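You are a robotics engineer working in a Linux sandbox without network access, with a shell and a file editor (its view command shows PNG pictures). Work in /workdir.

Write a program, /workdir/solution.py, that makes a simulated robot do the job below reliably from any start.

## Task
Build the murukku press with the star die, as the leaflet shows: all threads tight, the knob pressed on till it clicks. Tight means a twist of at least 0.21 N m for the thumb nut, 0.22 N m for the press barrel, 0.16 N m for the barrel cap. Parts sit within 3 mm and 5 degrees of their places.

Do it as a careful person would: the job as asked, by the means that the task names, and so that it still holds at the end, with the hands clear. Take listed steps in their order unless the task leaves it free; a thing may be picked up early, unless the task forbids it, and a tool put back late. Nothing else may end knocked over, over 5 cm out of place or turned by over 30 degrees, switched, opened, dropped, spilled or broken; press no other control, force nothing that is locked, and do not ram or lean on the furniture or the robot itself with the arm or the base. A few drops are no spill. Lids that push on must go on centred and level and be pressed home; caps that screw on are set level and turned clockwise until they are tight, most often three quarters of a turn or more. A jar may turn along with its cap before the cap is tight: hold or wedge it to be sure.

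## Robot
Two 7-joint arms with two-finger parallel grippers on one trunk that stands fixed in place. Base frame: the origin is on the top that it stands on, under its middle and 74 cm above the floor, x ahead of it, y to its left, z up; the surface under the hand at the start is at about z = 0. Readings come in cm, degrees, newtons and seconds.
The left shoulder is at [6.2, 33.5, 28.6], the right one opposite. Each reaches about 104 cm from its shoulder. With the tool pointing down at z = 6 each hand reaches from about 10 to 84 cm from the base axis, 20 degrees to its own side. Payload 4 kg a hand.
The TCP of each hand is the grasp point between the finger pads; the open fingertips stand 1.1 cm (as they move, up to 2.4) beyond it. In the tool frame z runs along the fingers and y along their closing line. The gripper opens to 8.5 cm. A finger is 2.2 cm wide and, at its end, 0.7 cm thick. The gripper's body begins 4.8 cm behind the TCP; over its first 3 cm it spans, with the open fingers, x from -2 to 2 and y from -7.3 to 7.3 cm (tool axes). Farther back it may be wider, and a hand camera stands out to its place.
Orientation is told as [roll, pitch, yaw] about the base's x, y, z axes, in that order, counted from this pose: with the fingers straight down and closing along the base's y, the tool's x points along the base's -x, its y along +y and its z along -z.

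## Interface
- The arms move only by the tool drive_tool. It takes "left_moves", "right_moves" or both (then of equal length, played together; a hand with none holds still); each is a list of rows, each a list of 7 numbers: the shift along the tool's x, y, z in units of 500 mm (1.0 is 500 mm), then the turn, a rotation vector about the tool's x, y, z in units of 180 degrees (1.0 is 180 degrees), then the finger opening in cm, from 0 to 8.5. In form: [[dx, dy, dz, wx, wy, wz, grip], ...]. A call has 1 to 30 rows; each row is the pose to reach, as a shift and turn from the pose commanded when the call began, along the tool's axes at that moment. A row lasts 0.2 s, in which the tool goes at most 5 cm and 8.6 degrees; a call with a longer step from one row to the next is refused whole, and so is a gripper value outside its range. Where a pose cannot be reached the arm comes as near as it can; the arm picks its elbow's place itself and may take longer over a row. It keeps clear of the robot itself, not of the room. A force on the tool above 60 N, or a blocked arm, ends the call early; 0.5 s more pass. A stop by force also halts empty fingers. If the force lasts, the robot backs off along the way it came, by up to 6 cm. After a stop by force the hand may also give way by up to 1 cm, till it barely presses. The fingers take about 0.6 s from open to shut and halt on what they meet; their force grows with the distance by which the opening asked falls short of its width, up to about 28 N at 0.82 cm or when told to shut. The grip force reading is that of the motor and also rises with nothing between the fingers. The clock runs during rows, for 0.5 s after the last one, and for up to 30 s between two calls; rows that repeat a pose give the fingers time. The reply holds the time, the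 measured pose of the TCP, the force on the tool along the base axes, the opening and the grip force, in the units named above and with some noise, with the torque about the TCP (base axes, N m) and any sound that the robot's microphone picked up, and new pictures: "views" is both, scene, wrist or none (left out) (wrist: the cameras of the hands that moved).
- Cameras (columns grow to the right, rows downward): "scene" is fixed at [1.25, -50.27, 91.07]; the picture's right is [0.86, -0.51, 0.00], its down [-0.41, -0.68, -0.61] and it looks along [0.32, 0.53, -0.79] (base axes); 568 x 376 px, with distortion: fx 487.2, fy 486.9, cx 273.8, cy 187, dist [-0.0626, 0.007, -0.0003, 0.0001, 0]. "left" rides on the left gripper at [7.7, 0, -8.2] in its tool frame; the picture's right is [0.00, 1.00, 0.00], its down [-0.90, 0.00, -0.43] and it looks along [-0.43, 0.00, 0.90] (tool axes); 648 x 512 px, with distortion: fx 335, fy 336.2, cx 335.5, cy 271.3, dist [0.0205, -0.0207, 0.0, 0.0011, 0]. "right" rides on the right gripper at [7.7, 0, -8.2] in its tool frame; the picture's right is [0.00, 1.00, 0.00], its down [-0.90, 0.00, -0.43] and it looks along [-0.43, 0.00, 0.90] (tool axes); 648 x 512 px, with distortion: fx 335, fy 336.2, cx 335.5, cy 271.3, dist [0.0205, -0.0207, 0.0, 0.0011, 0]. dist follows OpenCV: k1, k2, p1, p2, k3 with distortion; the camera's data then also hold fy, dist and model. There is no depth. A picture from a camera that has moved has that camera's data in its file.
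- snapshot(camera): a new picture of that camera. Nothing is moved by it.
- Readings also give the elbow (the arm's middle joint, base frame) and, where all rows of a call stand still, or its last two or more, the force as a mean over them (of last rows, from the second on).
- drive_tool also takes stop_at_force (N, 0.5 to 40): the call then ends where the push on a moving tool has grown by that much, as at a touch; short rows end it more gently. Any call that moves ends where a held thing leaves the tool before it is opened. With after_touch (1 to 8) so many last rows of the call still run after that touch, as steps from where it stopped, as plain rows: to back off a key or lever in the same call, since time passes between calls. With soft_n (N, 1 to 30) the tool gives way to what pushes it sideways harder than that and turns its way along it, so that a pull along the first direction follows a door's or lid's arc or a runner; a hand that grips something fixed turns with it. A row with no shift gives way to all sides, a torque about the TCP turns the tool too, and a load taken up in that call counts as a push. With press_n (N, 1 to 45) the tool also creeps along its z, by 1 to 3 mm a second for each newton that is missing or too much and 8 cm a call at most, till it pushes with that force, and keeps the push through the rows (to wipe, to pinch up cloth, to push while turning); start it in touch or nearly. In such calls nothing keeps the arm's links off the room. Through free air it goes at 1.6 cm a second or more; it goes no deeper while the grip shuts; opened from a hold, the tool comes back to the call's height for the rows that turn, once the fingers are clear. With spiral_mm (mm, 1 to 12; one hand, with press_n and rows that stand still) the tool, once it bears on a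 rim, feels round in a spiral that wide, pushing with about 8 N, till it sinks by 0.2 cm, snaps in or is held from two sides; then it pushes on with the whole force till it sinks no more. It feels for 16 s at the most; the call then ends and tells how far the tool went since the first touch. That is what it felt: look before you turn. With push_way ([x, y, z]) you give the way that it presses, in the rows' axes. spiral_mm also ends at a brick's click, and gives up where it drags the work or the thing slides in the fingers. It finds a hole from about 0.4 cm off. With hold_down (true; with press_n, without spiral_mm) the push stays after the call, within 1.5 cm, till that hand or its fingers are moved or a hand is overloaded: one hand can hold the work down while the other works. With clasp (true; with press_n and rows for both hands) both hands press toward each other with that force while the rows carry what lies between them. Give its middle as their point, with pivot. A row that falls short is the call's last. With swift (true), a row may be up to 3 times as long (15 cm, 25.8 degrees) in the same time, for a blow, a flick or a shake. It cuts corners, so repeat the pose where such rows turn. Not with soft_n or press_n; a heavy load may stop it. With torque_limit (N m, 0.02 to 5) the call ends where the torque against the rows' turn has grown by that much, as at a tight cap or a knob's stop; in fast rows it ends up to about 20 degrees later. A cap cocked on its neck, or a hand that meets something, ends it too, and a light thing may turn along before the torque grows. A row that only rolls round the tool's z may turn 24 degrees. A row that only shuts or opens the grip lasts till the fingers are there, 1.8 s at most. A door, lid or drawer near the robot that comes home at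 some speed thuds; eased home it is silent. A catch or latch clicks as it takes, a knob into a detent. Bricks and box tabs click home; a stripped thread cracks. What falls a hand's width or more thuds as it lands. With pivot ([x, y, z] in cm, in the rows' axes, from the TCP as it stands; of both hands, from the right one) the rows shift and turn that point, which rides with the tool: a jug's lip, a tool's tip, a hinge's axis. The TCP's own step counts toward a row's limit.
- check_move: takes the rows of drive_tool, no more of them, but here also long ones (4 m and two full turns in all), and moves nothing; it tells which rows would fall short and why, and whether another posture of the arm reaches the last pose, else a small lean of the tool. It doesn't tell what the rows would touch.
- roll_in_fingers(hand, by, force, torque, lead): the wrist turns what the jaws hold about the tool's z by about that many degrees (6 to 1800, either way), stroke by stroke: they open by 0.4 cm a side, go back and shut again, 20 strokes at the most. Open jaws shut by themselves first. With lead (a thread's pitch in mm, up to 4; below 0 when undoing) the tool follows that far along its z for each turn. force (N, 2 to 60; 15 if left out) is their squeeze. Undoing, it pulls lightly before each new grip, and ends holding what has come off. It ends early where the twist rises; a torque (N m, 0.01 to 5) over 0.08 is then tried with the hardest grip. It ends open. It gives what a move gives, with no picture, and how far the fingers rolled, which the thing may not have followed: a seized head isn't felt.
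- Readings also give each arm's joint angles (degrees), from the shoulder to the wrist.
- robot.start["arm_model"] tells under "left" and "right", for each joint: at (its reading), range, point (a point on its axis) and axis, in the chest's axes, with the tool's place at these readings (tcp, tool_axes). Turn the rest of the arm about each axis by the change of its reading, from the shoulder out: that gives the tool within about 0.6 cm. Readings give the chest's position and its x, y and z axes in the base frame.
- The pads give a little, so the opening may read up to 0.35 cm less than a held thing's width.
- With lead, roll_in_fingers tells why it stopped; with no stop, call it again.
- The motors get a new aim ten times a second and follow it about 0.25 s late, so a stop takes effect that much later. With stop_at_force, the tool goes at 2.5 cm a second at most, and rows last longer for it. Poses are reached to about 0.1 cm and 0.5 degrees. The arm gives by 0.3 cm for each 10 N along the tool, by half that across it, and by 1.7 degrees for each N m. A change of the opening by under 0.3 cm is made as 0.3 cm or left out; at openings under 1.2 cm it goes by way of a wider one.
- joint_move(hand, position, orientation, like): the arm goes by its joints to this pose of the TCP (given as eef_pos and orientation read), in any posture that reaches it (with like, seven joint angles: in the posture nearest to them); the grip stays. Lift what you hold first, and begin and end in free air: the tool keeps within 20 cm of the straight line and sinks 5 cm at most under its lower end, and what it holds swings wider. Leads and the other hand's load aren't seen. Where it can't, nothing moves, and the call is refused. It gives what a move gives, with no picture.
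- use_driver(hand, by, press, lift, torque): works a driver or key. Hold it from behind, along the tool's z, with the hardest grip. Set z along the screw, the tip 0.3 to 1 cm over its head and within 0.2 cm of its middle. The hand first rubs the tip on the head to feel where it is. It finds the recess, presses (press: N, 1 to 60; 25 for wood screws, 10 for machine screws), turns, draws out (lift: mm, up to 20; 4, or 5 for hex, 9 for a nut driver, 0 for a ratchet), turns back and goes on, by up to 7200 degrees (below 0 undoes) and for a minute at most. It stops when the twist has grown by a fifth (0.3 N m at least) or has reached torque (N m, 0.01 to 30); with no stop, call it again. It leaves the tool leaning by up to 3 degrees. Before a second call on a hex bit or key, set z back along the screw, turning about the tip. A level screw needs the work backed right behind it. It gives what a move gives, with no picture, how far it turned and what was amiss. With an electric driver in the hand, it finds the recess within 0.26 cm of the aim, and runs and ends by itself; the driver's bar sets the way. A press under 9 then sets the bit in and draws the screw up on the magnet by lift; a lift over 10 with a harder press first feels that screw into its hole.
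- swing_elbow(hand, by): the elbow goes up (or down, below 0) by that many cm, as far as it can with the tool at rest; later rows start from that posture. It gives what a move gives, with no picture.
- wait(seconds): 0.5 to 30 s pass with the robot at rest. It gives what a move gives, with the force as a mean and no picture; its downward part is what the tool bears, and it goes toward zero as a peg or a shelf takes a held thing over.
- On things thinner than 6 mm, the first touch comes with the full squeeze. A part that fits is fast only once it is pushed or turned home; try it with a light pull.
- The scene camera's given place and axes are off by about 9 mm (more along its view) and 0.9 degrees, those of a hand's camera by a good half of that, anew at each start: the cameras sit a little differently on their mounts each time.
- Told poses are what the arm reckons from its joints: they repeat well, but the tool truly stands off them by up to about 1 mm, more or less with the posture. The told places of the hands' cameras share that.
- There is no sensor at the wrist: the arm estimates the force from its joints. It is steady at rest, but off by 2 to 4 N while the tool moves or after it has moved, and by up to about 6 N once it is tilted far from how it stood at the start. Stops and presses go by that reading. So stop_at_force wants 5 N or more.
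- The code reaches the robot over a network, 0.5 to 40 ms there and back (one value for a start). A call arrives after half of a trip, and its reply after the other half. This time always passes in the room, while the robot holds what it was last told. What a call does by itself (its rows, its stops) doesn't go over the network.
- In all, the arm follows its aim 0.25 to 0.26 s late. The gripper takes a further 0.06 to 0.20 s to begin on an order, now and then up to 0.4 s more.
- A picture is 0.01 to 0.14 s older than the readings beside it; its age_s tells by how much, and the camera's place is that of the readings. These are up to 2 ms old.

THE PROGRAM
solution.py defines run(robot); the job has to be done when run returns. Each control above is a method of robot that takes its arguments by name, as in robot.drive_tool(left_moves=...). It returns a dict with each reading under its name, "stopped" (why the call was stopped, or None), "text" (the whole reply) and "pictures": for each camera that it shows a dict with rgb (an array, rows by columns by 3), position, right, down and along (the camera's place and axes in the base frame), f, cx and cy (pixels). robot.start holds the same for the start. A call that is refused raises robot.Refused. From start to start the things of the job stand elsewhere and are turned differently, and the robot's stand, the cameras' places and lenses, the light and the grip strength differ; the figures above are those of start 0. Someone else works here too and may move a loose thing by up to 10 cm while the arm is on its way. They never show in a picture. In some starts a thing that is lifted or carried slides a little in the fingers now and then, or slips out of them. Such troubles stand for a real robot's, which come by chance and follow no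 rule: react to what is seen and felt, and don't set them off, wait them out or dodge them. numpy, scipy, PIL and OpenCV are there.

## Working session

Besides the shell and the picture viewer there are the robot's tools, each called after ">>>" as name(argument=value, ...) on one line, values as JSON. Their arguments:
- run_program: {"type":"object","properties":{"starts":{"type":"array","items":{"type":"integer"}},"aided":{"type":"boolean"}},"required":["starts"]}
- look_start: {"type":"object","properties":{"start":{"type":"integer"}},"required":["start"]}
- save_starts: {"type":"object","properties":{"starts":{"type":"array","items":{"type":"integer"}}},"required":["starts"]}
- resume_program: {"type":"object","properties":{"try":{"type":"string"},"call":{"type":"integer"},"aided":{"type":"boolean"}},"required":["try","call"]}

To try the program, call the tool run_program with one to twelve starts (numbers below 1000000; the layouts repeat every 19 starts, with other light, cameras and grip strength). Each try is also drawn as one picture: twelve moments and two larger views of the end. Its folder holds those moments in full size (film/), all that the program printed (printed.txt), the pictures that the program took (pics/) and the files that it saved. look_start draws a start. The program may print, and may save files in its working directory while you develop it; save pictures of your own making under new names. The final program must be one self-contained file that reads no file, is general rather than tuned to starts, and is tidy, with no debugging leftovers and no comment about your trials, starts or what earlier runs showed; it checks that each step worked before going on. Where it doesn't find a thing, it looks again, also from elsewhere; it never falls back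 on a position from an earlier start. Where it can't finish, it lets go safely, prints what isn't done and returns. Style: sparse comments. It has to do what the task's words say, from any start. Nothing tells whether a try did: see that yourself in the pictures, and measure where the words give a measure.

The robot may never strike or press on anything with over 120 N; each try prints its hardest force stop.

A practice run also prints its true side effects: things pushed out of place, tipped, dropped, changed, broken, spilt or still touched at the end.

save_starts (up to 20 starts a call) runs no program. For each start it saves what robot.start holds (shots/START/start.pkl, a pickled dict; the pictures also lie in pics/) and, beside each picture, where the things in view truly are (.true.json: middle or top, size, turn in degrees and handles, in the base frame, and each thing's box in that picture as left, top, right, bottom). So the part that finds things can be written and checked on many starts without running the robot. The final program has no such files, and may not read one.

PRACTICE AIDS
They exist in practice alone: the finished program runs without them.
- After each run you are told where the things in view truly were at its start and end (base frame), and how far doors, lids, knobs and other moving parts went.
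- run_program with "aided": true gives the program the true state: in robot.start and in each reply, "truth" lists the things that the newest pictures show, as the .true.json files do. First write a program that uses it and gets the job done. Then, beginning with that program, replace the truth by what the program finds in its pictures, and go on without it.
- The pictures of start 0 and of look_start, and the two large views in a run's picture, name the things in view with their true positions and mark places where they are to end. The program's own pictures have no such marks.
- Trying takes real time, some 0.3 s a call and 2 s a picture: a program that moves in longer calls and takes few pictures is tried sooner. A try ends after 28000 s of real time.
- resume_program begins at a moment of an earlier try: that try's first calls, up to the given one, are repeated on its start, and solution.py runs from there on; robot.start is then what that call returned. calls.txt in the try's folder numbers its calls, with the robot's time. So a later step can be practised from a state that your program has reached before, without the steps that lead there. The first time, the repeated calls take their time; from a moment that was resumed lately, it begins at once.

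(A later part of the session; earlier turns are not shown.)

```bash
cd /workdir; ls; ls src dev; wc -l src/*; ls /tmp/w | head -50
```

```text
dev
my
pics
runs
shots
solution.py
src
src_v1
start0
dev:
barrel_look.py
base0.py
base_test.py
basin.py
build.sh
clutter.py
ev_all.py
ev_barrel.py
ev_chroma.py
ev_flip.py
ev_hold.py
ev_seek.py
ev_spot.py
ev_still.py
ev_survey.py
ev_survey2.py
exp_path.py
exp_refuse.py
fall_test.py
kin0.py
meas.py
mkresume.py
mock.py
mont.py
move_test.py
moved.py
nonuts.py
odd.py
plan1.py
plan_test.py
refine.py
rolls.py
room.py
script0.py
seek1.py
slips.py
span.py
story.py
stress.py
sub.py
t.py
t_survey.py
unaided.py
vis0.py
vis1.py
wrap.py

src:
a_base.py
b_parts.py
c_vision.py
d_arm.py
e_room.py
f_job.py
  202 src/a_base.py
  212 src/b_parts.py
  257 src/c_vision.py
  198 src/d_arm.py
  149 src/e_room.py
  832 src/f_job.py
 1850 total
R.npy
a.py
b1.py
b2.py
b3.py
c_vision_old.py
col.py
dies.py
e.py
e1.py
e2.py
e3.py
e4.py
e5.py
ed.py
ev.txt
exp.py
final.py
flip.pkl
h1.py
h2.py
log.txt
model.py
n1.py
new.pkl
new.txt
new2.txt
o1.pkl
o2.pkl
old.pkl
old.txt
p1
p2
r1
r2
scan.py
seek.txt
seek24.txt
seek_42_116_17.pkl
seek_42_118_52.pkl
seek_42_119_22.pkl
seek_42_122_135.pkl
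seek_42_125_82.pkl
seek_42_126_36.pkl
seek_42_127_22.pkl
shim.py
shim2.py
shim3.py
src_024
src_028
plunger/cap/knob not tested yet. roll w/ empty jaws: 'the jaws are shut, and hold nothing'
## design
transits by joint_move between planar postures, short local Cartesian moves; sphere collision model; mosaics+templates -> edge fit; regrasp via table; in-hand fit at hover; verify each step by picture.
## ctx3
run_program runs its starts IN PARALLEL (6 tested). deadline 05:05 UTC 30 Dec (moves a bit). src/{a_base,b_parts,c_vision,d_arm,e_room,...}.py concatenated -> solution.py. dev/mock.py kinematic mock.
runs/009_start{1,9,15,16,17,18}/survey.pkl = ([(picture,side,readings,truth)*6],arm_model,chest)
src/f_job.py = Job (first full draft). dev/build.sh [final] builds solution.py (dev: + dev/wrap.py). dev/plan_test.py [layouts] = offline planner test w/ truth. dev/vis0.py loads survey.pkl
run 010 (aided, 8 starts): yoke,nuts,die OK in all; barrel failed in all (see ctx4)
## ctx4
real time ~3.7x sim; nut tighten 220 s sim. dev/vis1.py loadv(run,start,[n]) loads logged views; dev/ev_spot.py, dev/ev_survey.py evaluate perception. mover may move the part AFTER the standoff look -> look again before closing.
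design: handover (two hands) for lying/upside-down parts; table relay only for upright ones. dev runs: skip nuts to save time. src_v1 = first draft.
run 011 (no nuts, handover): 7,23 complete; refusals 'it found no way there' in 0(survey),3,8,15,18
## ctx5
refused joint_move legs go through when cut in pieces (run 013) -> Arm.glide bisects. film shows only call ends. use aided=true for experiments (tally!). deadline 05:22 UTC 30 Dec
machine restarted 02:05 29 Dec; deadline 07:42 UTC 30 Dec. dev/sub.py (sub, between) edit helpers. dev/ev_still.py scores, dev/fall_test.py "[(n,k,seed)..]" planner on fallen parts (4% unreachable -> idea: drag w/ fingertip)
done: glide, depth mask, rounded rims, push() for knob, undo jammed thread, still_there bar .4
run 015 (aided full, 38 39 40 41 45 46 47 48 53 54 55 56): 7 built; 38,39,40,55 cap never reports torque; 56 barrel dropped->floor, nut no torque

## ctx6
barrel looks symmetric (no cue, none on leaflet), yoke takes either end, but cap only bites on the true top -> plan: when cap meets no thread, undo cap/plunger/barrel, flip by hand-over, redo
done in src (ctx6): NoThread/go_back_to/turn_over/set_aside/unscrew, low_ways, inland map, felt confirm, flipped rival in still_there. dev/slips.py runs..; dev/barrel_look.py (looks, truth_of). plan_test now always does the flip (6 min)
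run 016: aided 38..44,55,56 with the flip logic
run 016: 7/8 built, all 8 needed the flip; 55: barrel 'does not come tight' after flip
ctx7: check_hold widened; run 017 aided 41,45..55
run 017 (aided 41,45..55): 11/12; 53 cap moved to (-0.5,-23) next to right column: no hand can get at it
dev/move_test.py '[(n,k,seed)..]' [full]: seed<100 moved, >=100 fallen; 1% of moved parts unreachable. dev/room.py room_of(run,s,n) rebuilds the surveyed room
tight planning mode (Room.tight), fits_in for spots
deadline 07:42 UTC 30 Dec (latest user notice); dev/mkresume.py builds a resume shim
```

```bash
cd /workdir; cat src/e_room.py; diff /tmp/w/src_043/e_room.py src/e_room.py | head -150
```

```text
# ---------------------------------------------------------------- ways through the room

def upright(p, camera):
    """The tool pointing down at p, with its camera toward that bearing."""
    return Pose(p, spin(Z, camera + 180) @ DOWN)


class Clutter(Thing):
    """Large patches that are neither bare table nor a known thing."""
    HEIGHT = 8.5

    def __init__(self, chart, patches):
        super().__init__(None, Pose())
        self.chart, self.gaps = chart, chart.gaps(patches)

    def distance(self, points, radii=0.0):
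        return np.hypot(self.chart.read(self.gaps, points), np.maximum(points[..., 2] - self.HEIGHT, 0)) - radii


class Room:
    """What the arms have to keep clear of."""

    def __init__(self, arms):
        self.arms, self.things, self.floor, self.tight = arms, list(MAST), 0.0, False
        self.chance = np.random.default_rng(0)

    def other(self, arm):
        return self.arms[arm is self.arms[0]]

    def gaps(self, balls, skip=()):
        """For each thing that stands in the room and each set of balls, the least gap between them."""
        return [thing.distance(balls[..., :3], balls[..., 3]).min(-1)
                for thing in self.things if thing.pose and thing not in skip]

    def clearance(self, balls, skip=()):
        return np.min(self.gaps(balls, skip), 0)

    def arm_gaps(self, arm, q, gap=None, skip=(), beside=None):
        """The same for an arm in many postures, also to the table and the robot, its other arm being beside."""
        other = self.other(arm)
        balls = arm.balls(q, gap)
        links = balls[..., 3] > 4.1
        balls[..., 3] += links
        stout = balls[:, balls[0, :, 3] > 1.4]
        theirs = other.balls((other.joints if beside is None else beside)[None])[0]
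        hand = balls[:, :-10]
        robot = np.array([gap_between(stout, theirs[theirs[:, 3] > 0.9]) - 1.5,
                          other.column.distance(balls[..., :3], balls[..., 3]).min(-1) - 0.7,
                          arm.column.distance(hand[..., :3], hand[..., 3]).min(-1) - 0.7])
        return np.vstack([self.gaps(balls, skip), robot + 1.2 * self.tight, (stout[..., 2] - stout[..., 3]).min(-1)])

    def hand_clearance(self, tool, gaps, skip):
        balls = np.vstack([carried(hand_balls(gap), tool.p[None], tool.R[None]) for gap in gaps])
        return self.clearance(balls, skip).min() if (balls[..., 2] - balls[..., 3]).min() > 0.08 else -1

    def approach(self, arm, contact, shifts, gaps, skip=(), start=None, rolling=False, beside=None):
        """The best posture from which the tool can go straight to contact and leave it by each of the shifts.

        Returns (cost in seconds, posture at the end of the first shift), or None.
        """
        if self.hand_clearance(contact, gaps, skip) < 0.2:
            return None
        options, beside = [], self.other(arm).parking if beside is None else beside
        for q in arm.chain.solve(contact):
            ways = [arm.chain.follow(q, shift) for shift in shifts]
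            if rolling:
                ways += [arm.chain.follow(q, 0 * Z, roll) for roll in (-90, 180)]
            if any(way is None for way in ways[:len(shifts)]):
                continue
            postures = np.vstack([way for way in ways if way is not None])
            room = self.arm_gaps(arm, postures, gaps[0], skip, beside).min()
            if room > 0.2:
                doubt = (12 * max(0, 1.5 - room) + max(0, 20 - arm.chain.slack(postures).min()) / 3
                         + 8 * sum(way is None for way in ways))
                time = np.abs(ways[0][-1] - (arm.joints if start is None else start)).max() / 20
                options.append((doubt + time + abs(q[2]) / 5, ways[0][-1]))
                if doubt < 4:
                    break
        return best(options)

    def passage(self, arm, a, b):
        """The tool's places on the way of the joints from a to b, and all gaps that arm and load keep there."""
        count = int((np.abs(b - a) / [2, 2, 3, 3, 5, 4, 8]).max()) + 2
        q = np.linspace(a, b, count)
        p, R, _, _ = arm.chain.forward(q)
        gaps = [*self.arm_gaps(arm, q), p[:, 2] - 2.4 - self.floor]
        if arm.load:
            cloud = arm.hold(arm.load.shape.cloud)
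            balls = carried(np.c_[cloud, np.full(len(cloud), 0.3)], p, R)
            gaps += [*self.gaps(balls), balls[..., 2].min(-1),
                     *(each.column.distance(balls[..., :3], 0.3).min(-1) for each in self.arms)]
        return p, np.array(gaps)

    def low_ways(self, arm, goal):
        """Ways on which the load stays low, so that it cannot fall far, and is high only next to the higher end."""
        chain = arm.chain

        def underside(q):
            return arm.load.at(chain.pose(q) @ arm.hold).heights.min()

        low, high = sorted((arm.joints, goal), key=underside)
        way, drop = (chain.pose(low).p - chain.pose(high).p) * [1, 1, 0], underside(high) - underside(low)
        for lift, distance, degrees in itertools.product((0, 3), (10, 14, 19), (0, -40, 40, -80, 80)):
            aside = spin(Z, degrees) @ unit(way) * distance
            if drop > lift + 2.5 and apart(way, aside) < np.linalg.norm(way):
                vias = (chain.shifted(low, Z * lift) if lift else []) + chain.shifted(high, aside + Z * (lift - drop))
                for vias in (vias, vias + chain.shifted(high, aside)):
                    yield vias if high is goal else vias[::-1]

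    def route(self, arm, goal):
        """Postures that lead to the goal posture, as low and direct as the room allows; None if none do."""
        start, chain, known = arm.joints, arm.chain, {}
        top = max(chain.pose(start).p[2], chain.pose(goal).p[2])

        def raised(q, height, aside=0 * X):
            rise = height - chain.pose(q).p[2]
            return chain.shifted(q, Z * rise + aside) if rise > 1 else []

        def candidates(tries):
            if arm.load:
                yield from self.low_ways(arm, goal)
            yield []
            for extra in (0, 5, 11, 19, 30):
                up, down = raised(start, top + extra), raised(goal, top + extra)
                yield from (up, down, up + down)
            for _ in range(tries):
                levels, aside = top + self.chance.choice([0, 5, 11, 19], 3), self.chance.normal(0, [4, 4, 0], (3, 3))
                middle = (start + goal) / 2 + self.chance.normal(0, [20, 8, 20, 8, 15, 8, 30])
                between = raised(middle, levels[1] + 5, aside[1] * 2) if self.chance.random() < 0.5 else []
                yield raised(start, levels[0], aside[0]) + between + raised(goal, levels[2], aside[2])

        def leeway(a, b):
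            """The least gap, but for those that are narrow at an end of the route and widen away from it."""
            key = a.tobytes(), b.tobytes()
            if key not in known:
                p, gaps = self.passage(arm, a, b)
                excused = [gaps > narrow[:, :1] - 0.2 + 0.12 * np.linalg.norm(p - end[0], axis=1)
                           for end, narrow in ((first, at_first), (last, np.maximum(at_last, 0.3)))]
                known[key] = gaps[~np.any(excused, 0)].min(initial=np.inf)
            return known[key]

        (first, at_first), (last, at_last) = self.passage(arm, start, start), self.passage(arm, goal, goal)
        for margin, tries in ((1.5, 20), (0.7, 60), (0.3, 100)):
            for vias in candidates(tries):
                if all(leeway(a, b) > margin for a, b in zip([start] + vias, vias + [goal])):
                    return vias + [goal]
        return None
32,34c32,34
<     def clearance(self, balls, skip=()):
<         """For each set of balls, the least gap to the things that stand in the room."""
<         gaps = [thing.distance(balls[..., :3], balls[..., 3]).min(-1)
---
>     def gaps(self, balls, skip=()):
>         """For each thing that stands in the room and each set of balls, the least gap between them."""
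>         return [thing.distance(balls[..., :3], balls[..., 3]).min(-1)
36d35
<         return np.min(gaps, 0)
38,39c37,41
<     def arm_clearance(self, arm, q, gap=None, skip=(), beside=None):
<         """The same for an arm in many postures, also to the other arm as it stands or in the posture beside."""
---
>     def clearance(self, balls, skip=()):
>         return np.min(self.gaps(balls, skip), 0)
> 
>     def arm_gaps(self, arm, q, gap=None, skip=(), beside=None):
>         """The same for an arm in many postures, also to the table and the robot, its other arm being beside."""
47,51c49,52
<         robot = np.min([gap_between(stout, theirs[theirs[:, 3] > 0.9]) - 1.5,
<                         other.column.distance(balls[..., :3], balls[..., 3]).min(-1) - 0.7,
<                         arm.column.distance(hand[..., :3], hand[..., 3]).min(-1) - 0.7], 0)
<         return np.min([self.clearance(balls, skip), robot + 1.2 * self.tight,
<                        (stout[..., 2] - stout[..., 3]).min(-1)], 0)
---
>         robot = np.array([gap_between(stout, theirs[theirs[:, 3] > 0.9]) - 1.5,
>                           other.column.distance(balls[..., :3], balls[..., 3]).min(-1) - 0.7,
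>                           arm.column.distance(hand[..., :3], hand[..., 3]).min(-1) - 0.7])
>         return np.vstack([self.gaps(balls, skip), robot + 1.2 * self.tight, (stout[..., 2] - stout[..., 3]).min(-1)])
72c73
<             room = self.arm_clearance(arm, postures, gaps[0], skip, beside).min()
---
>             room = self.arm_gaps(arm, postures, gaps[0], skip, beside).min()
82,83c83,84
<     def leeway(self, arm, a, b):
<         """The least gap that arm and load keep on the way of the joints from a to b."""
---
>     def passage(self, arm, a, b):
>         """The tool's places on the way of the joints from a to b, and all gaps that arm and load keep there."""
87c88
<         gaps = np.minimum(self.arm_clearance(arm, q), p[:, 2] - 2.4 - self.floor)
---
>         gaps = [*self.arm_gaps(arm, q), p[:, 2] - 2.4 - self.floor]
91,94c92,94
<             for rest in (self.clearance(balls), balls[..., 2].min(-1),
<                          *(each.column.distance(balls[..., :3], 0.3).min(-1) for each in self.arms)):
<                 gaps = np.minimum(gaps, rest)
<         return gaps.min()
---
>             gaps += [*self.gaps(balls), balls[..., 2].min(-1),
>                      *(each.column.distance(balls[..., :3], 0.3).min(-1) for each in self.arms)]
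>         return p, np.array(gaps)
134a135
>             """The least gap, but for those that are narrow at an end of the route and widen away from it."""
137c138,141
<                 known[key] = self.leeway(arm, a, b)
---
>                 p, gaps = self.passage(arm, a, b)
>                 excused = [gaps > narrow[:, :1] - 0.2 + 0.12 * np.linalg.norm(p - end[0], axis=1)
>                            for end, narrow in ((first, at_first), (last, np.maximum(at_last, 0.3)))]
>                 known[key] = gaps[~np.any(excused, 0)].min(initial=np.inf)
140c144
<         ends = min(leeway(start, start), max(leeway(goal, goal), 0.3))
---
>         (first, at_first), (last, at_last) = self.passage(arm, start, start), self.passage(arm, goal, goal)
143c147
<                 if all(leeway(a, b) > min(margin, ends - 0.2) for a, b in zip([start] + vias, vias + [goal])):
---
>                 if all(leeway(a, b) > margin for a, b in zip([start] + vias, vias + [goal])):
```

```bash
cd /workdir; sed -n 1,420p src/f_job.py
```

```text
# ---------------------------------------------------------------- the job

STANDOFF, HOVER, ALOFT, LIKELY = 8.0, 2.5, POST_TOP - 1, 0.55
LOOSE, IN_HAND, ON_SEAT = (2, 2, 1, 15, 15, 10), (0.3, 0.03, 0.3, 0.5, 5, 2), (0.08, 0.08, 0.2, 1.5, 1.5, 0.5)


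class Scout:
    """Gets the arms about and finds out where things are."""

    def __init__(self, robot):
        self.robot, self.readings = robot, dict(robot.start)
        self.arms = [Arm(robot, side, self.readings) for side in HANDS]
        self.room = Room(self.arms)
        self.stand, self.rest = Thing(STAND, None, 'wood'), Thing(DIE_REST)
        self.leaflet = Thing(LEAFLET, None, 'pale')
        self.steps = leaflet_steps(self.stand)
        self.parts = [step.part for step in self.steps]
        self.yoke, self.die = self.parts[0], self.parts[3]
        self.press = [self.stand]
        self.room.things += [self.stand, self.rest, self.leaflet, *self.parts]
        self.chart, self.elbow_room, self.inland = Chart((38, 0), (58, 82), 0.5), None, None
        self.setbacks = 0

    def travel(self, arm, q, goal=None):
        other = self.room.other(arm)
        if other.parking is not None and not other.parked and not other.load and q is not arm.parking:
            self.park(other)
        route = self.room.route(arm, q)
        if route is None:
            raise NoWay('there is no free way')
        for stop in route:
            arm.glide(stop, goal if stop is q else None)

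    def visit(self, arm, goal):
        for q in arm.chain.solve(goal):
            if self.room.arm_gaps(arm, q[None], beside=self.room.other(arm).parking).min() > 2:
                with contextlib.suppress(Trouble):
                    self.travel(arm, q, goal)
                    return True
        return False

    def park(self, arm):
        self.travel(arm, arm.parking)
        arm.parked = True

    def choose_parking(self, arm):
        for degrees in (60, 40, 20, 0, -20):
            out = degrees * arm.outward
            for q in arm.chain.solve(upright(arm.column.pose(spin(Z, out) @ [31, 0, 48]), out))[:1]:
                if self.room.clearance(arm.balls(q[None], 8.5))[0] > 3.5:
                    return q
        return arm.joints

    def price(self, arm, option, *rest, extra=0.0):
        """Adds the cost of changing hands, and after setbacks some chance, so that other ways get tried."""
        return option and (option[0] + extra + 10 * arm.parked + self.room.chance.uniform(0, 4 * self.setbacks),
                           arm, option[1], *rest)

    def look(self, arm):
        arm.call('wait', seconds=0.5)
        return self.view(self.robot.snapshot(camera=arm.side)['pictures'][arm.side], arm)

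    def view(self, picture, arm):
        other = self.room.other(arm)
        columns = [[*each.column.pose.p[:2], z, 5] for each in self.arms for z in range(2, 33, 4)]
        view = View(picture, arm, np.vstack([other.balls(other.joints[None])[0],
                                             arm.chain.links(arm.joints[None])[0], columns]))
        self.screen([view])
        return view

    def screen(self, views, things=()):
        for view in views:
            view.mask([thing for thing in (*MAST, self.leaflet, *things) if thing.pose])

    def sweep(self, x, height):
        """Pictures of the whole table from high up."""
        views, self.room.floor = [], 26
        for arm in sorted(self.arms, key=lambda arm: arm.outward * arm.pose.p[1]):
            if arm.aim.p[2] < 34 and arm.parking is None:
                arm.drive(arm.aim + Z * (34 - arm.aim.p[2]))
            for y, camera in ((26, -90), (24, 0), (16, 90)):
                if self.visit(arm, upright([x, y * arm.outward, height], camera * arm.outward)):
                    views.append(self.look(arm))
            if len(views) < 4 and arm.parking is None:
                self.visit(arm, upright([38, 30 * arm.outward, 48], 0))
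        return views

    def survey(self):
        views = []
        for x, height in ((38, 45), (46, 40), (30, 42)):
            views += self.sweep(x, height)
            if self.find_stand(views) and self.find_leaflet(views):
                break
        else:
            raise Trouble('the stand or the leaflet is not to be seen')
        self.room.floor = 13
        for arm in self.arms:
            arm.parking = self.choose_parking(arm)
        for arm in sorted(self.arms, key=lambda arm: arm is not views[-1].arm):
            out = bearing(self.stand.pose.p - arm.chain.shoulder)
            for camera in sorted((-90, 0, 90), key=lambda degrees: -degrees * arm.joints[6]):
                if self.visit(arm, upright(self.stand.pose.p + Z * 21, out - camera)):
                    views.append(self.look(arm))
        self.take_stock(views)
        self.room.floor = 0

    def take_stock(self, views):
        self.stand.pose = fit(views, self.stand, 1.5, arms=self.arms)
        self.screen(views)
        self.find_parts(views)
        self.find_basin(views)
        self.map_table(views)

    def find_stand(self, views):
        found = best((-score, pose) for score, pose in self.chart.search(views, self.stand, Pose()))
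        if found:
            self.stand.pose = found[1]
            self.stand.pose = fit(views, self.stand, 3.3, arms=self.arms)
            self.screen(views)
        return found and likeness(views, self.stand) > 0.65

    def find_leaflet(self, views):
        """Also sets a wall where the table ends behind the leaflet."""
        found = best((-score, pose) for score, pose in self.chart.leaflet(views)
                     if score > 0.45 and angle((pose.p - self.stand.pose.p)[:2], pose.R[:2, 0]) < 60)
        if not found:
            return False
        foot = Pose(found[1].p * [1, 1, 0], spin(Z, bearing(found[1].R[:, 0])))
        self.leaflet.pose = fit(views, self.leaflet.at(found[1]))
        self.screen(views)
        table = foot.local(self.chart.points[self.bare_table(views)])[:, 0]
        back = foot @ Pose(X * LEAFLET_DEPTH, spin(Y, -100))
        wall = foot @ Pose(X * max(LEAFLET_DEPTH, np.percentile(table, 99.8)))
        self.room.things += [Thing(LEAFLET, back + back.R[:, 0] * -3.4), Thing(WALL, wall)]
        return True

    def find_basin(self, views):
        """Its flared steel wall mirrors the table, so the map of the table alone would miss its rim."""
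        basin = Thing(BASIN, None, 'pale')
        found = best((-score, pose) for score, pose in self.chart.search(views, basin, Pose(), 8) if score > 0.3)
        if found:
            self.room.things.append(basin.at(found[1]))

    def bare_table(self, views):
        values, weights = self.chart.layers(views, 'table', 0.2)
        return ((values > 0.5) & (weights > 0)).any(0)

    def map_table(self, views):
        known = np.min([thing.distance(self.chart.points + Z * 0.5)
                        for thing in (self.stand, self.rest, *self.parts) if thing.pose], 0) < 2
        usable = self.bare_table(views) | known
        unknown = ~usable & (self.chart.layers(views, 'table', 0.2)[1] > 0).any(0)
        self.room.things.append(Clutter(self.chart, self.chart.gaps(self.chart.gaps(~unknown) > 5) <= 5))
        self.elbow_room = self.chart.gaps(self.chart.gaps(usable) > 1)
        outline = cv2.convexHull(np.argwhere(self.elbow_room > 3)[:, ::-1].astype(np.int32))
        self.inland = self.chart.gaps(cv2.fillConvexPoly(np.ones(usable.shape, np.uint8), outline, 0) > 0)

    @property
    def press_top(self):
        return max(thing.heights.max() for thing in self.press)

    def others(self, part):
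        return [thing for thing in (self.stand, self.rest, *self.parts) if thing.pose and thing is not part]

    def vacant(self, part, pose):
        """Whether the part could be there without sinking into the table or into another thing."""
        core = pose(part.shape.cloud - part.shape.normals * 0.14) + Z * 0.15
        return core[:, 2].min() > 0 and all(other.shape.holds(other.pose.local(core)).mean() < 0.1
                                            for other in self.others(part))

    def supported(self, part, pose):
        cloud = pose(part.shape.cloud)
        gaps = [thing.distance(cloud).min() for thing in (*self.press, self.rest) if thing.pose]
        return min(cloud[:, 2].min(), *gaps) < 0.5

    def find_parts(self, views):
        chart, found = Chart(self.stand.pose.p, (48, 48)), []
        for part in {part.shape: part for part in self.parts}.values():
            found += [(*option, part.shape) for option in chart.search(views, part, part.rests[0], 4, self.press)]
        for score, pose, shape in sorted(found, key=lambda option: -option[0]):
            part = next((part for part in self.parts if part.shape is shape and not part.pose), None)
            if part and score > LIKELY and self.vacant(part, pose):
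                part.pose = pose
        self.find_rest(views, chart)

    def find_rest(self, views, chart):
        found = best((-score, pose) for score, pose in chart.search(views, self.rest, Pose(), 3, self.press)
                     if score > 0.5 and self.stand.distance(pose.p[None])[0] > 2)
        if found:
            flipped = self.die.pose and found[1].local(self.die.pose.p)[0] > 0
            self.rest.pose = found[1] @ Pose(R=spin(Z, 180 * bool(flipped)))

    def likeliest(self, part, found, bar=LIKELY):
        """Of these (likeness, pose), the best pose that the part can have."""
        found = best((-score, pose) for score, pose in found if score > bar and self.vacant(part, pose))
        return found and found[1]

    def still_there(self, view, part, within):
        """Sets the part's pose right by the picture and tells whether it is about where it was."""
        before, others = part.pose, self.others(part)
        pose = fit([view], part, 0.45, others=others)
        score = likeness([view], part.at(pose), others)
        rivals = Chart(part.middle, (14, 14), 0.2).search([view], part, before + part.middle * [-1, -1, 0], 3, others)
        if not part.two_way:
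            # The collar of an upturned nut has faint edges, so it gets the benefit of the doubt.
            favour = 0.15 if part.shape is NUT and pose.tilt < 45 else -0.06
            upended = fit([view], part.at(part.flipped(pose)), 0.45, others=others)
            rivals.append((likeness([view], part.at(upended), others) + favour, upended))
        pose = self.likeliest(part, [rival for rival in rivals if rival[0] > score + 0.05]) or score > 0.4 and pose
        part.lose(part.middle)
        if not pose:
            return False
        part.pose = part.nearest(pose, before)
        return apart(part.pose.p, before.p) < within and np.linalg.norm(turn_vector(part.pose.R @ before.R.T)) < 8

    def peer(self, target, distance, views):
        """Takes a picture of that place from another side than those of the views."""
        for leans in ([0 * X], compass(6) * 22):
            options = []
            for lean, camera, arm in itertools.product(leans, range(0, 360, 45), self.arms):
                tool = Pose(target, turn(lean)) @ upright(Z * distance, camera)
                if all(apart(tool(CAMERA_MOUNT), view.camera.p) > 10 for view in views):
                    options.append(self.price(arm, self.room.approach(arm, tool, [Z * 2], [8.5])))
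            if best(options):
                _, arm, q = best(options)
                self.travel(arm, q)
                return [self.look(arm)]
        return []

    def rule_out(self, views, loose, chart):
        """Follows up loose things that were knocked away, and hides the brass ones, which look alike."""
        self.screen(views)
        for thing in sorted(loose, key=lambda thing: -thing.shape.reach):
            score = likeness(views, thing)
            nudged = fit(views, thing, min(2, 0.4 * thing.shape.reach))
            found = [(likeness(views, thing.at(nudged)), nudged)] * int(apart(nudged.p, thing.pose.p) > 0.6)
            if score < 0.3 and thing in self.parts and sum(view.shows(thing.middle) for view in views) > 1:
                found += [option for rest in thing.rests for option in chart.search(views, thing, rest, 2)]
            thing.pose = self.likeliest(thing, found, max(LIKELY, score + 0.15)) or thing.pose
        self.screen(views, [thing for thing in loose if thing.colour == 'brass'])

    def seek(self, views, step, near, span, bar=LIKELY):
        """Searches the pictures for the part as it may have fallen: on the table, on the press or on its seat."""
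        part, others = step.part, self.others(step.part)
        chart, over_press = Chart(near, (span, span)), Chart(self.stand.pose.p, (13, 13))
        self.rule_out(views, [thing for thing in others if thing not in self.press], chart)
        resting = [option for rest in part.rests for option in chart.search(views, part, rest, 3, others)]
        on_foot, perched = ([option for rest in part.rests
                             for option in over_press.search(views, part, rest + Z * level, count, others)]
                            for level, count in ((FOOT_TOP, 4), (POST_TOP + 1.5, 2)))
        seats = [step.seat(height) for height in {step.home, step.stop, step.entry}]
        cocked = [step.seat(step.entry - 0.7) @ Pose(R=turn(way * degrees))
                  for degrees, count in ((14, 10), (25, 10), (38, 14), (52, 16)) for way in compass(count)]

        def refit(poses, within, slack, doubt=0.0):
            poses = [fit(views, part.at(pose), within, slack, others) for pose in poses]
            return [(likeness(views, part.at(pose), others) - doubt, pose) for pose in poses]

        askew, hints = [], [pose for score, pose in resting + on_foot + perched if score > 0.2] + seats + cocked
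        for count in (8, 4, 2, 0):
            drawn = sorted(refit(hints, 0.7, LOOSE, 0.04), key=lambda option: -option[0])
            askew, hints = askew + drawn, [pose for score, pose in drawn[:count] if score > 0.35]
        borne = [(score, pose) for score, pose in on_foot + askew if self.supported(part, pose)]
        part.pose = self.likeliest(part, resting + borne + refit(seats, 0.3, ON_SEAT), bar)
        return bool(part.pose)

    def hunt(self, step):
        """Looks for a part that is not where it was, first near by and then over the whole table."""
        near = self.stand.pose.p if step.part.near is None else step.part.near
        perched = step.part.at(step.seat(step.entry))
        height = max(27, perched.heights.max() + 4) + 2 * self.setbacks
        self.room.floor, views = 13, []
        self.room.things.append(perched)
        try:
            for _ in range(3):
                views += self.peer(near * [1, 1, 0], height, views)
            if not (views and self.seek(views, step, near, 25)):
                views += self.sweep(38, 45)
                if not self.seek(views, step, self.stand.pose.p, 55, 0.42):
                    raise Trouble('it is not to be seen')
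        finally:
            self.room.floor = 0
            self.room.things.remove(perched)


class Planner(Scout):
    """Chooses hands, grasps and places. Options are tuples that begin with a cost in seconds."""
    able, makeshift = (), False

    def grasps(self, part, pose, lean):
        """Grasps from above that leave room for the hand, each with the fingers' gaps before and after.

        With no lean given, they are makeshift ones, which only serve to move the part to a free place.
        """
        groups = part.makeshifts(pose) if lean is None else part.pinches(pose, lean, self.room.tight)
        for group in groups:
            for (grasp, width), spare in itertools.product(group, (2, 1)):
                gaps = min(8.5, width + spare), width
                if self.room.hand_clearance(pose @ grasp, gaps, [part]) > 0.27 * spare:
                    yield grasp, gaps
                    break

    def covered(self, part, pose):
        cloud = pose(part.shape.cloud)
        return (self.yoke in self.press and cloud[:, 2].max() < POST_TOP + 0.3
                and self.yoke.distance(cloud * [1, 1, 0] + Z * POST_TOP).min() < 2)

    def way_out(self, part, pose, tool):
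        """The shift that frees the part: up and off the press, or toward the hand if it lies under the yoke."""
        if self.covered(part, pose):
            return tool.axis * [-11, -11, 0] + Z * 2
        lowest = part.at(pose).heights.min()
        return Z * (max(4, self.press_top + 2 - lowest) if lowest > ALOFT else 4)

    def picks(self, part, pose, arms, lean):
        """Ways to take the part, as (cost, arm, posture, pose of the part, grasp, gaps)."""
        poses = [pose] + [part.flipped(pose)] * part.two_way
        for pose in (pose for pose in poses if pose.tilt < 135 or not part.two_way):
            for (grasp, gaps), arm in itertools.product(self.grasps(part, pose, lean), arms):
                tool = pose @ grasp
                shifts = [-tool.axis * STANDOFF, self.way_out(part, pose, tool)]
                option = self.room.approach(arm, tool, shifts, gaps, [part])
                if option:
                    off_middle = (lean is None) * apart(tool(Z * 1.5), pose(part.shape.middle))
                    yield self.price(arm, option, pose, grasp, gaps, extra=30 * abs(tool.R[2, 1]) + 6 * off_middle)

    def at_seat(self, arm, step, grasp):
        """The best posture over the seat, with the part held that way."""
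        turns = range(0, 360, 30) if step.part.shape.round else (0, 180)
        rise = Z * (step.entry + HOVER - step.stop)
        return best(self.room.approach(arm, step.seat(step.stop) @ Pose(R=spin(Z, degrees)) @ grasp,
                                       [rise, rise + Z * 3], [step.part.width + 2], [step.part, *self.press],
                                       rolling=step.lead > 0) for degrees in turns)

    def free_spots(self, part, arms):
        """Clear places on the table within easy reach of one of the arms, the best first."""
        points = self.chart.points[::6, ::6].reshape(-1, 3)
        radius = apart(part.shape.cloud, 0 * X).max()
        balls = np.stack([np.c_[points + Z * z, np.full(len(points), radius + 4)] for z in (1, 8)], 1)
        room = np.minimum(self.room.clearance(balls, [part]) + 4, self.chart.read(self.elbow_room, points) - radius)
        handy = np.any([np.abs(apart(points, arm.chain.shoulder) - 47) < 15 for arm in arms], 0)
        handy &= room > min(2, 5.5 - radius)
        for thing in (MAST[0], *(arm.column for arm in self.arms)):
            handy &= apart(points, thing.pose.p) > 20
        cost = (apart(points, part.middle if part.pose else part.near) + 0.5 * apart(points, self.stand.pose.p)
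                + 6 * np.maximum(0, 6 - room))
        spots = []
        for point in points[handy][np.argsort(cost[handy])]:
            if all(apart(point, spot) > 7 for spot in spots):
                spots.append(point)
        return spots

    def fits_in(self, part, pose):
        cloud = pose(part.shape.cloud)
        return min(self.room.clearance(np.c_[cloud, np.zeros(len(cloud))], [part]),
                   self.chart.read(self.elbow_room, cloud).min()) > 1.5

    def at_spot(self, arm, part, grasp, width, stance, takers, start=None):
        """Where to set the part down so that one of the takers can get at it, as (cost, posture, pose)."""
        spots = self.free_spots(part, takers)
        for group in (spots[:3], spots[3:9], spots[9:18]):
            options = []
            for (rank, spot), degrees in itertools.product(enumerate(group), range(0, 360, 40)):
                pose = Pose(spot, spin(Z, degrees)) @ stance
                tool = pose @ grasp + Z * 0.3
                option = self.fits_in(part, pose) and self.room.approach(
                    arm, tool, [Z * 3, -tool.axis * STANDOFF], [width + 1.5, width], [part], start)
                if option:
                    options.append((option[0] + rank, option[1], pose))
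            for option in sorted(options, key=lambda option: option[0])[:30]:
                if any(self.picks(part, part.settled(option[2]), takers, 0)):
                    return option
        return None

    def meetings(self, giver, part, hold):
        """Ways for the other hand to take the part by its top, as (cost, giver's posture, taker's posture, grasp)."""
        taker, gaps = self.room.other(giver), (part.width + 1.2, part.width)
        hand = np.vstack([hand_balls(gap) for gap in gaps])

        def closeness(grasp):
            tool = hold @ grasp
            return -gap_between(carried(hand, tool.p[None], tool.R[None]), hand)[0]

        grasps = [grasp for grasp in sorted(map(part.grasp, part.azimuths), key=closeness)[:2] if closeness(grasp) < 0]
        lean = angle(hold.axis, -Z) / 2
        places = np.array(list(itertools.product(range(18, 55, 9), range(-30, 31, 10), (8, 12, 17, 24, 33))))
        costs = (apart(places, giver.pose.p) / 10 + 2 * places[:, 2]
                 + np.maximum(0, 20 - apart(places, self.stand.pose.p))
                 + np.maximum(0, 28 - self.chart.read(self.inland, places)))
        options = []
        for cost, place in sorted(zip(costs, places), key=lambda option: option[0]):
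            for heading, roll in itertools.product((-130, -90, -50), range(0, 360, 90)):
                R = spin(Z, heading * giver.outward) @ spin(Y, -lean) @ DOWN @ spin(Z, roll)
                tool = Pose(place - R @ hold(part.shape.middle), R)
                if (tool @ hold).axis[2] < -0.2:
                    continue
                given = self.room.approach(giver, tool, [0 * Z, -tool.axis * STANDOFF], gaps, [part])
                for grasp in grasps if given else ():
                    theirs = tool @ hold @ grasp
                    back = giver.chain.follow(given[1], -tool.axis * STANDOFF)[-1]
                    taken = self.room.approach(taker, theirs, [-theirs.axis * STANDOFF], gaps, [part], beside=back)
                    if taken:
                        options.append((cost + given[0] + taken[0], given[1], taken[1], grasp))
            if len(options) > 8:
                yield from sorted(options, key=lambda option: option[0])[:2]
                options = []
        yield from sorted(options, key=lambda option: option[0])

    def best_pick(self, step, leans):
        part, found = step.part, None
        seats = {arm: self.at_seat(arm, step, part.grasp()) for arm in self.arms}
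        self.able = [arm for arm in self.arms if seats[arm] or self.makeshift]
        for lean in leans:
            relays, options = 0, [found]
            for cost, arm, *way in sorted(self.picks(part, part.pose, self.arms, lean), key=lambda option: option[0]):
                q, pose, grasp, (_, width) = way
                if pose.tilt > 45 and not self.makeshift:
                    then = seats[self.room.other(arm)] or (40,)
```

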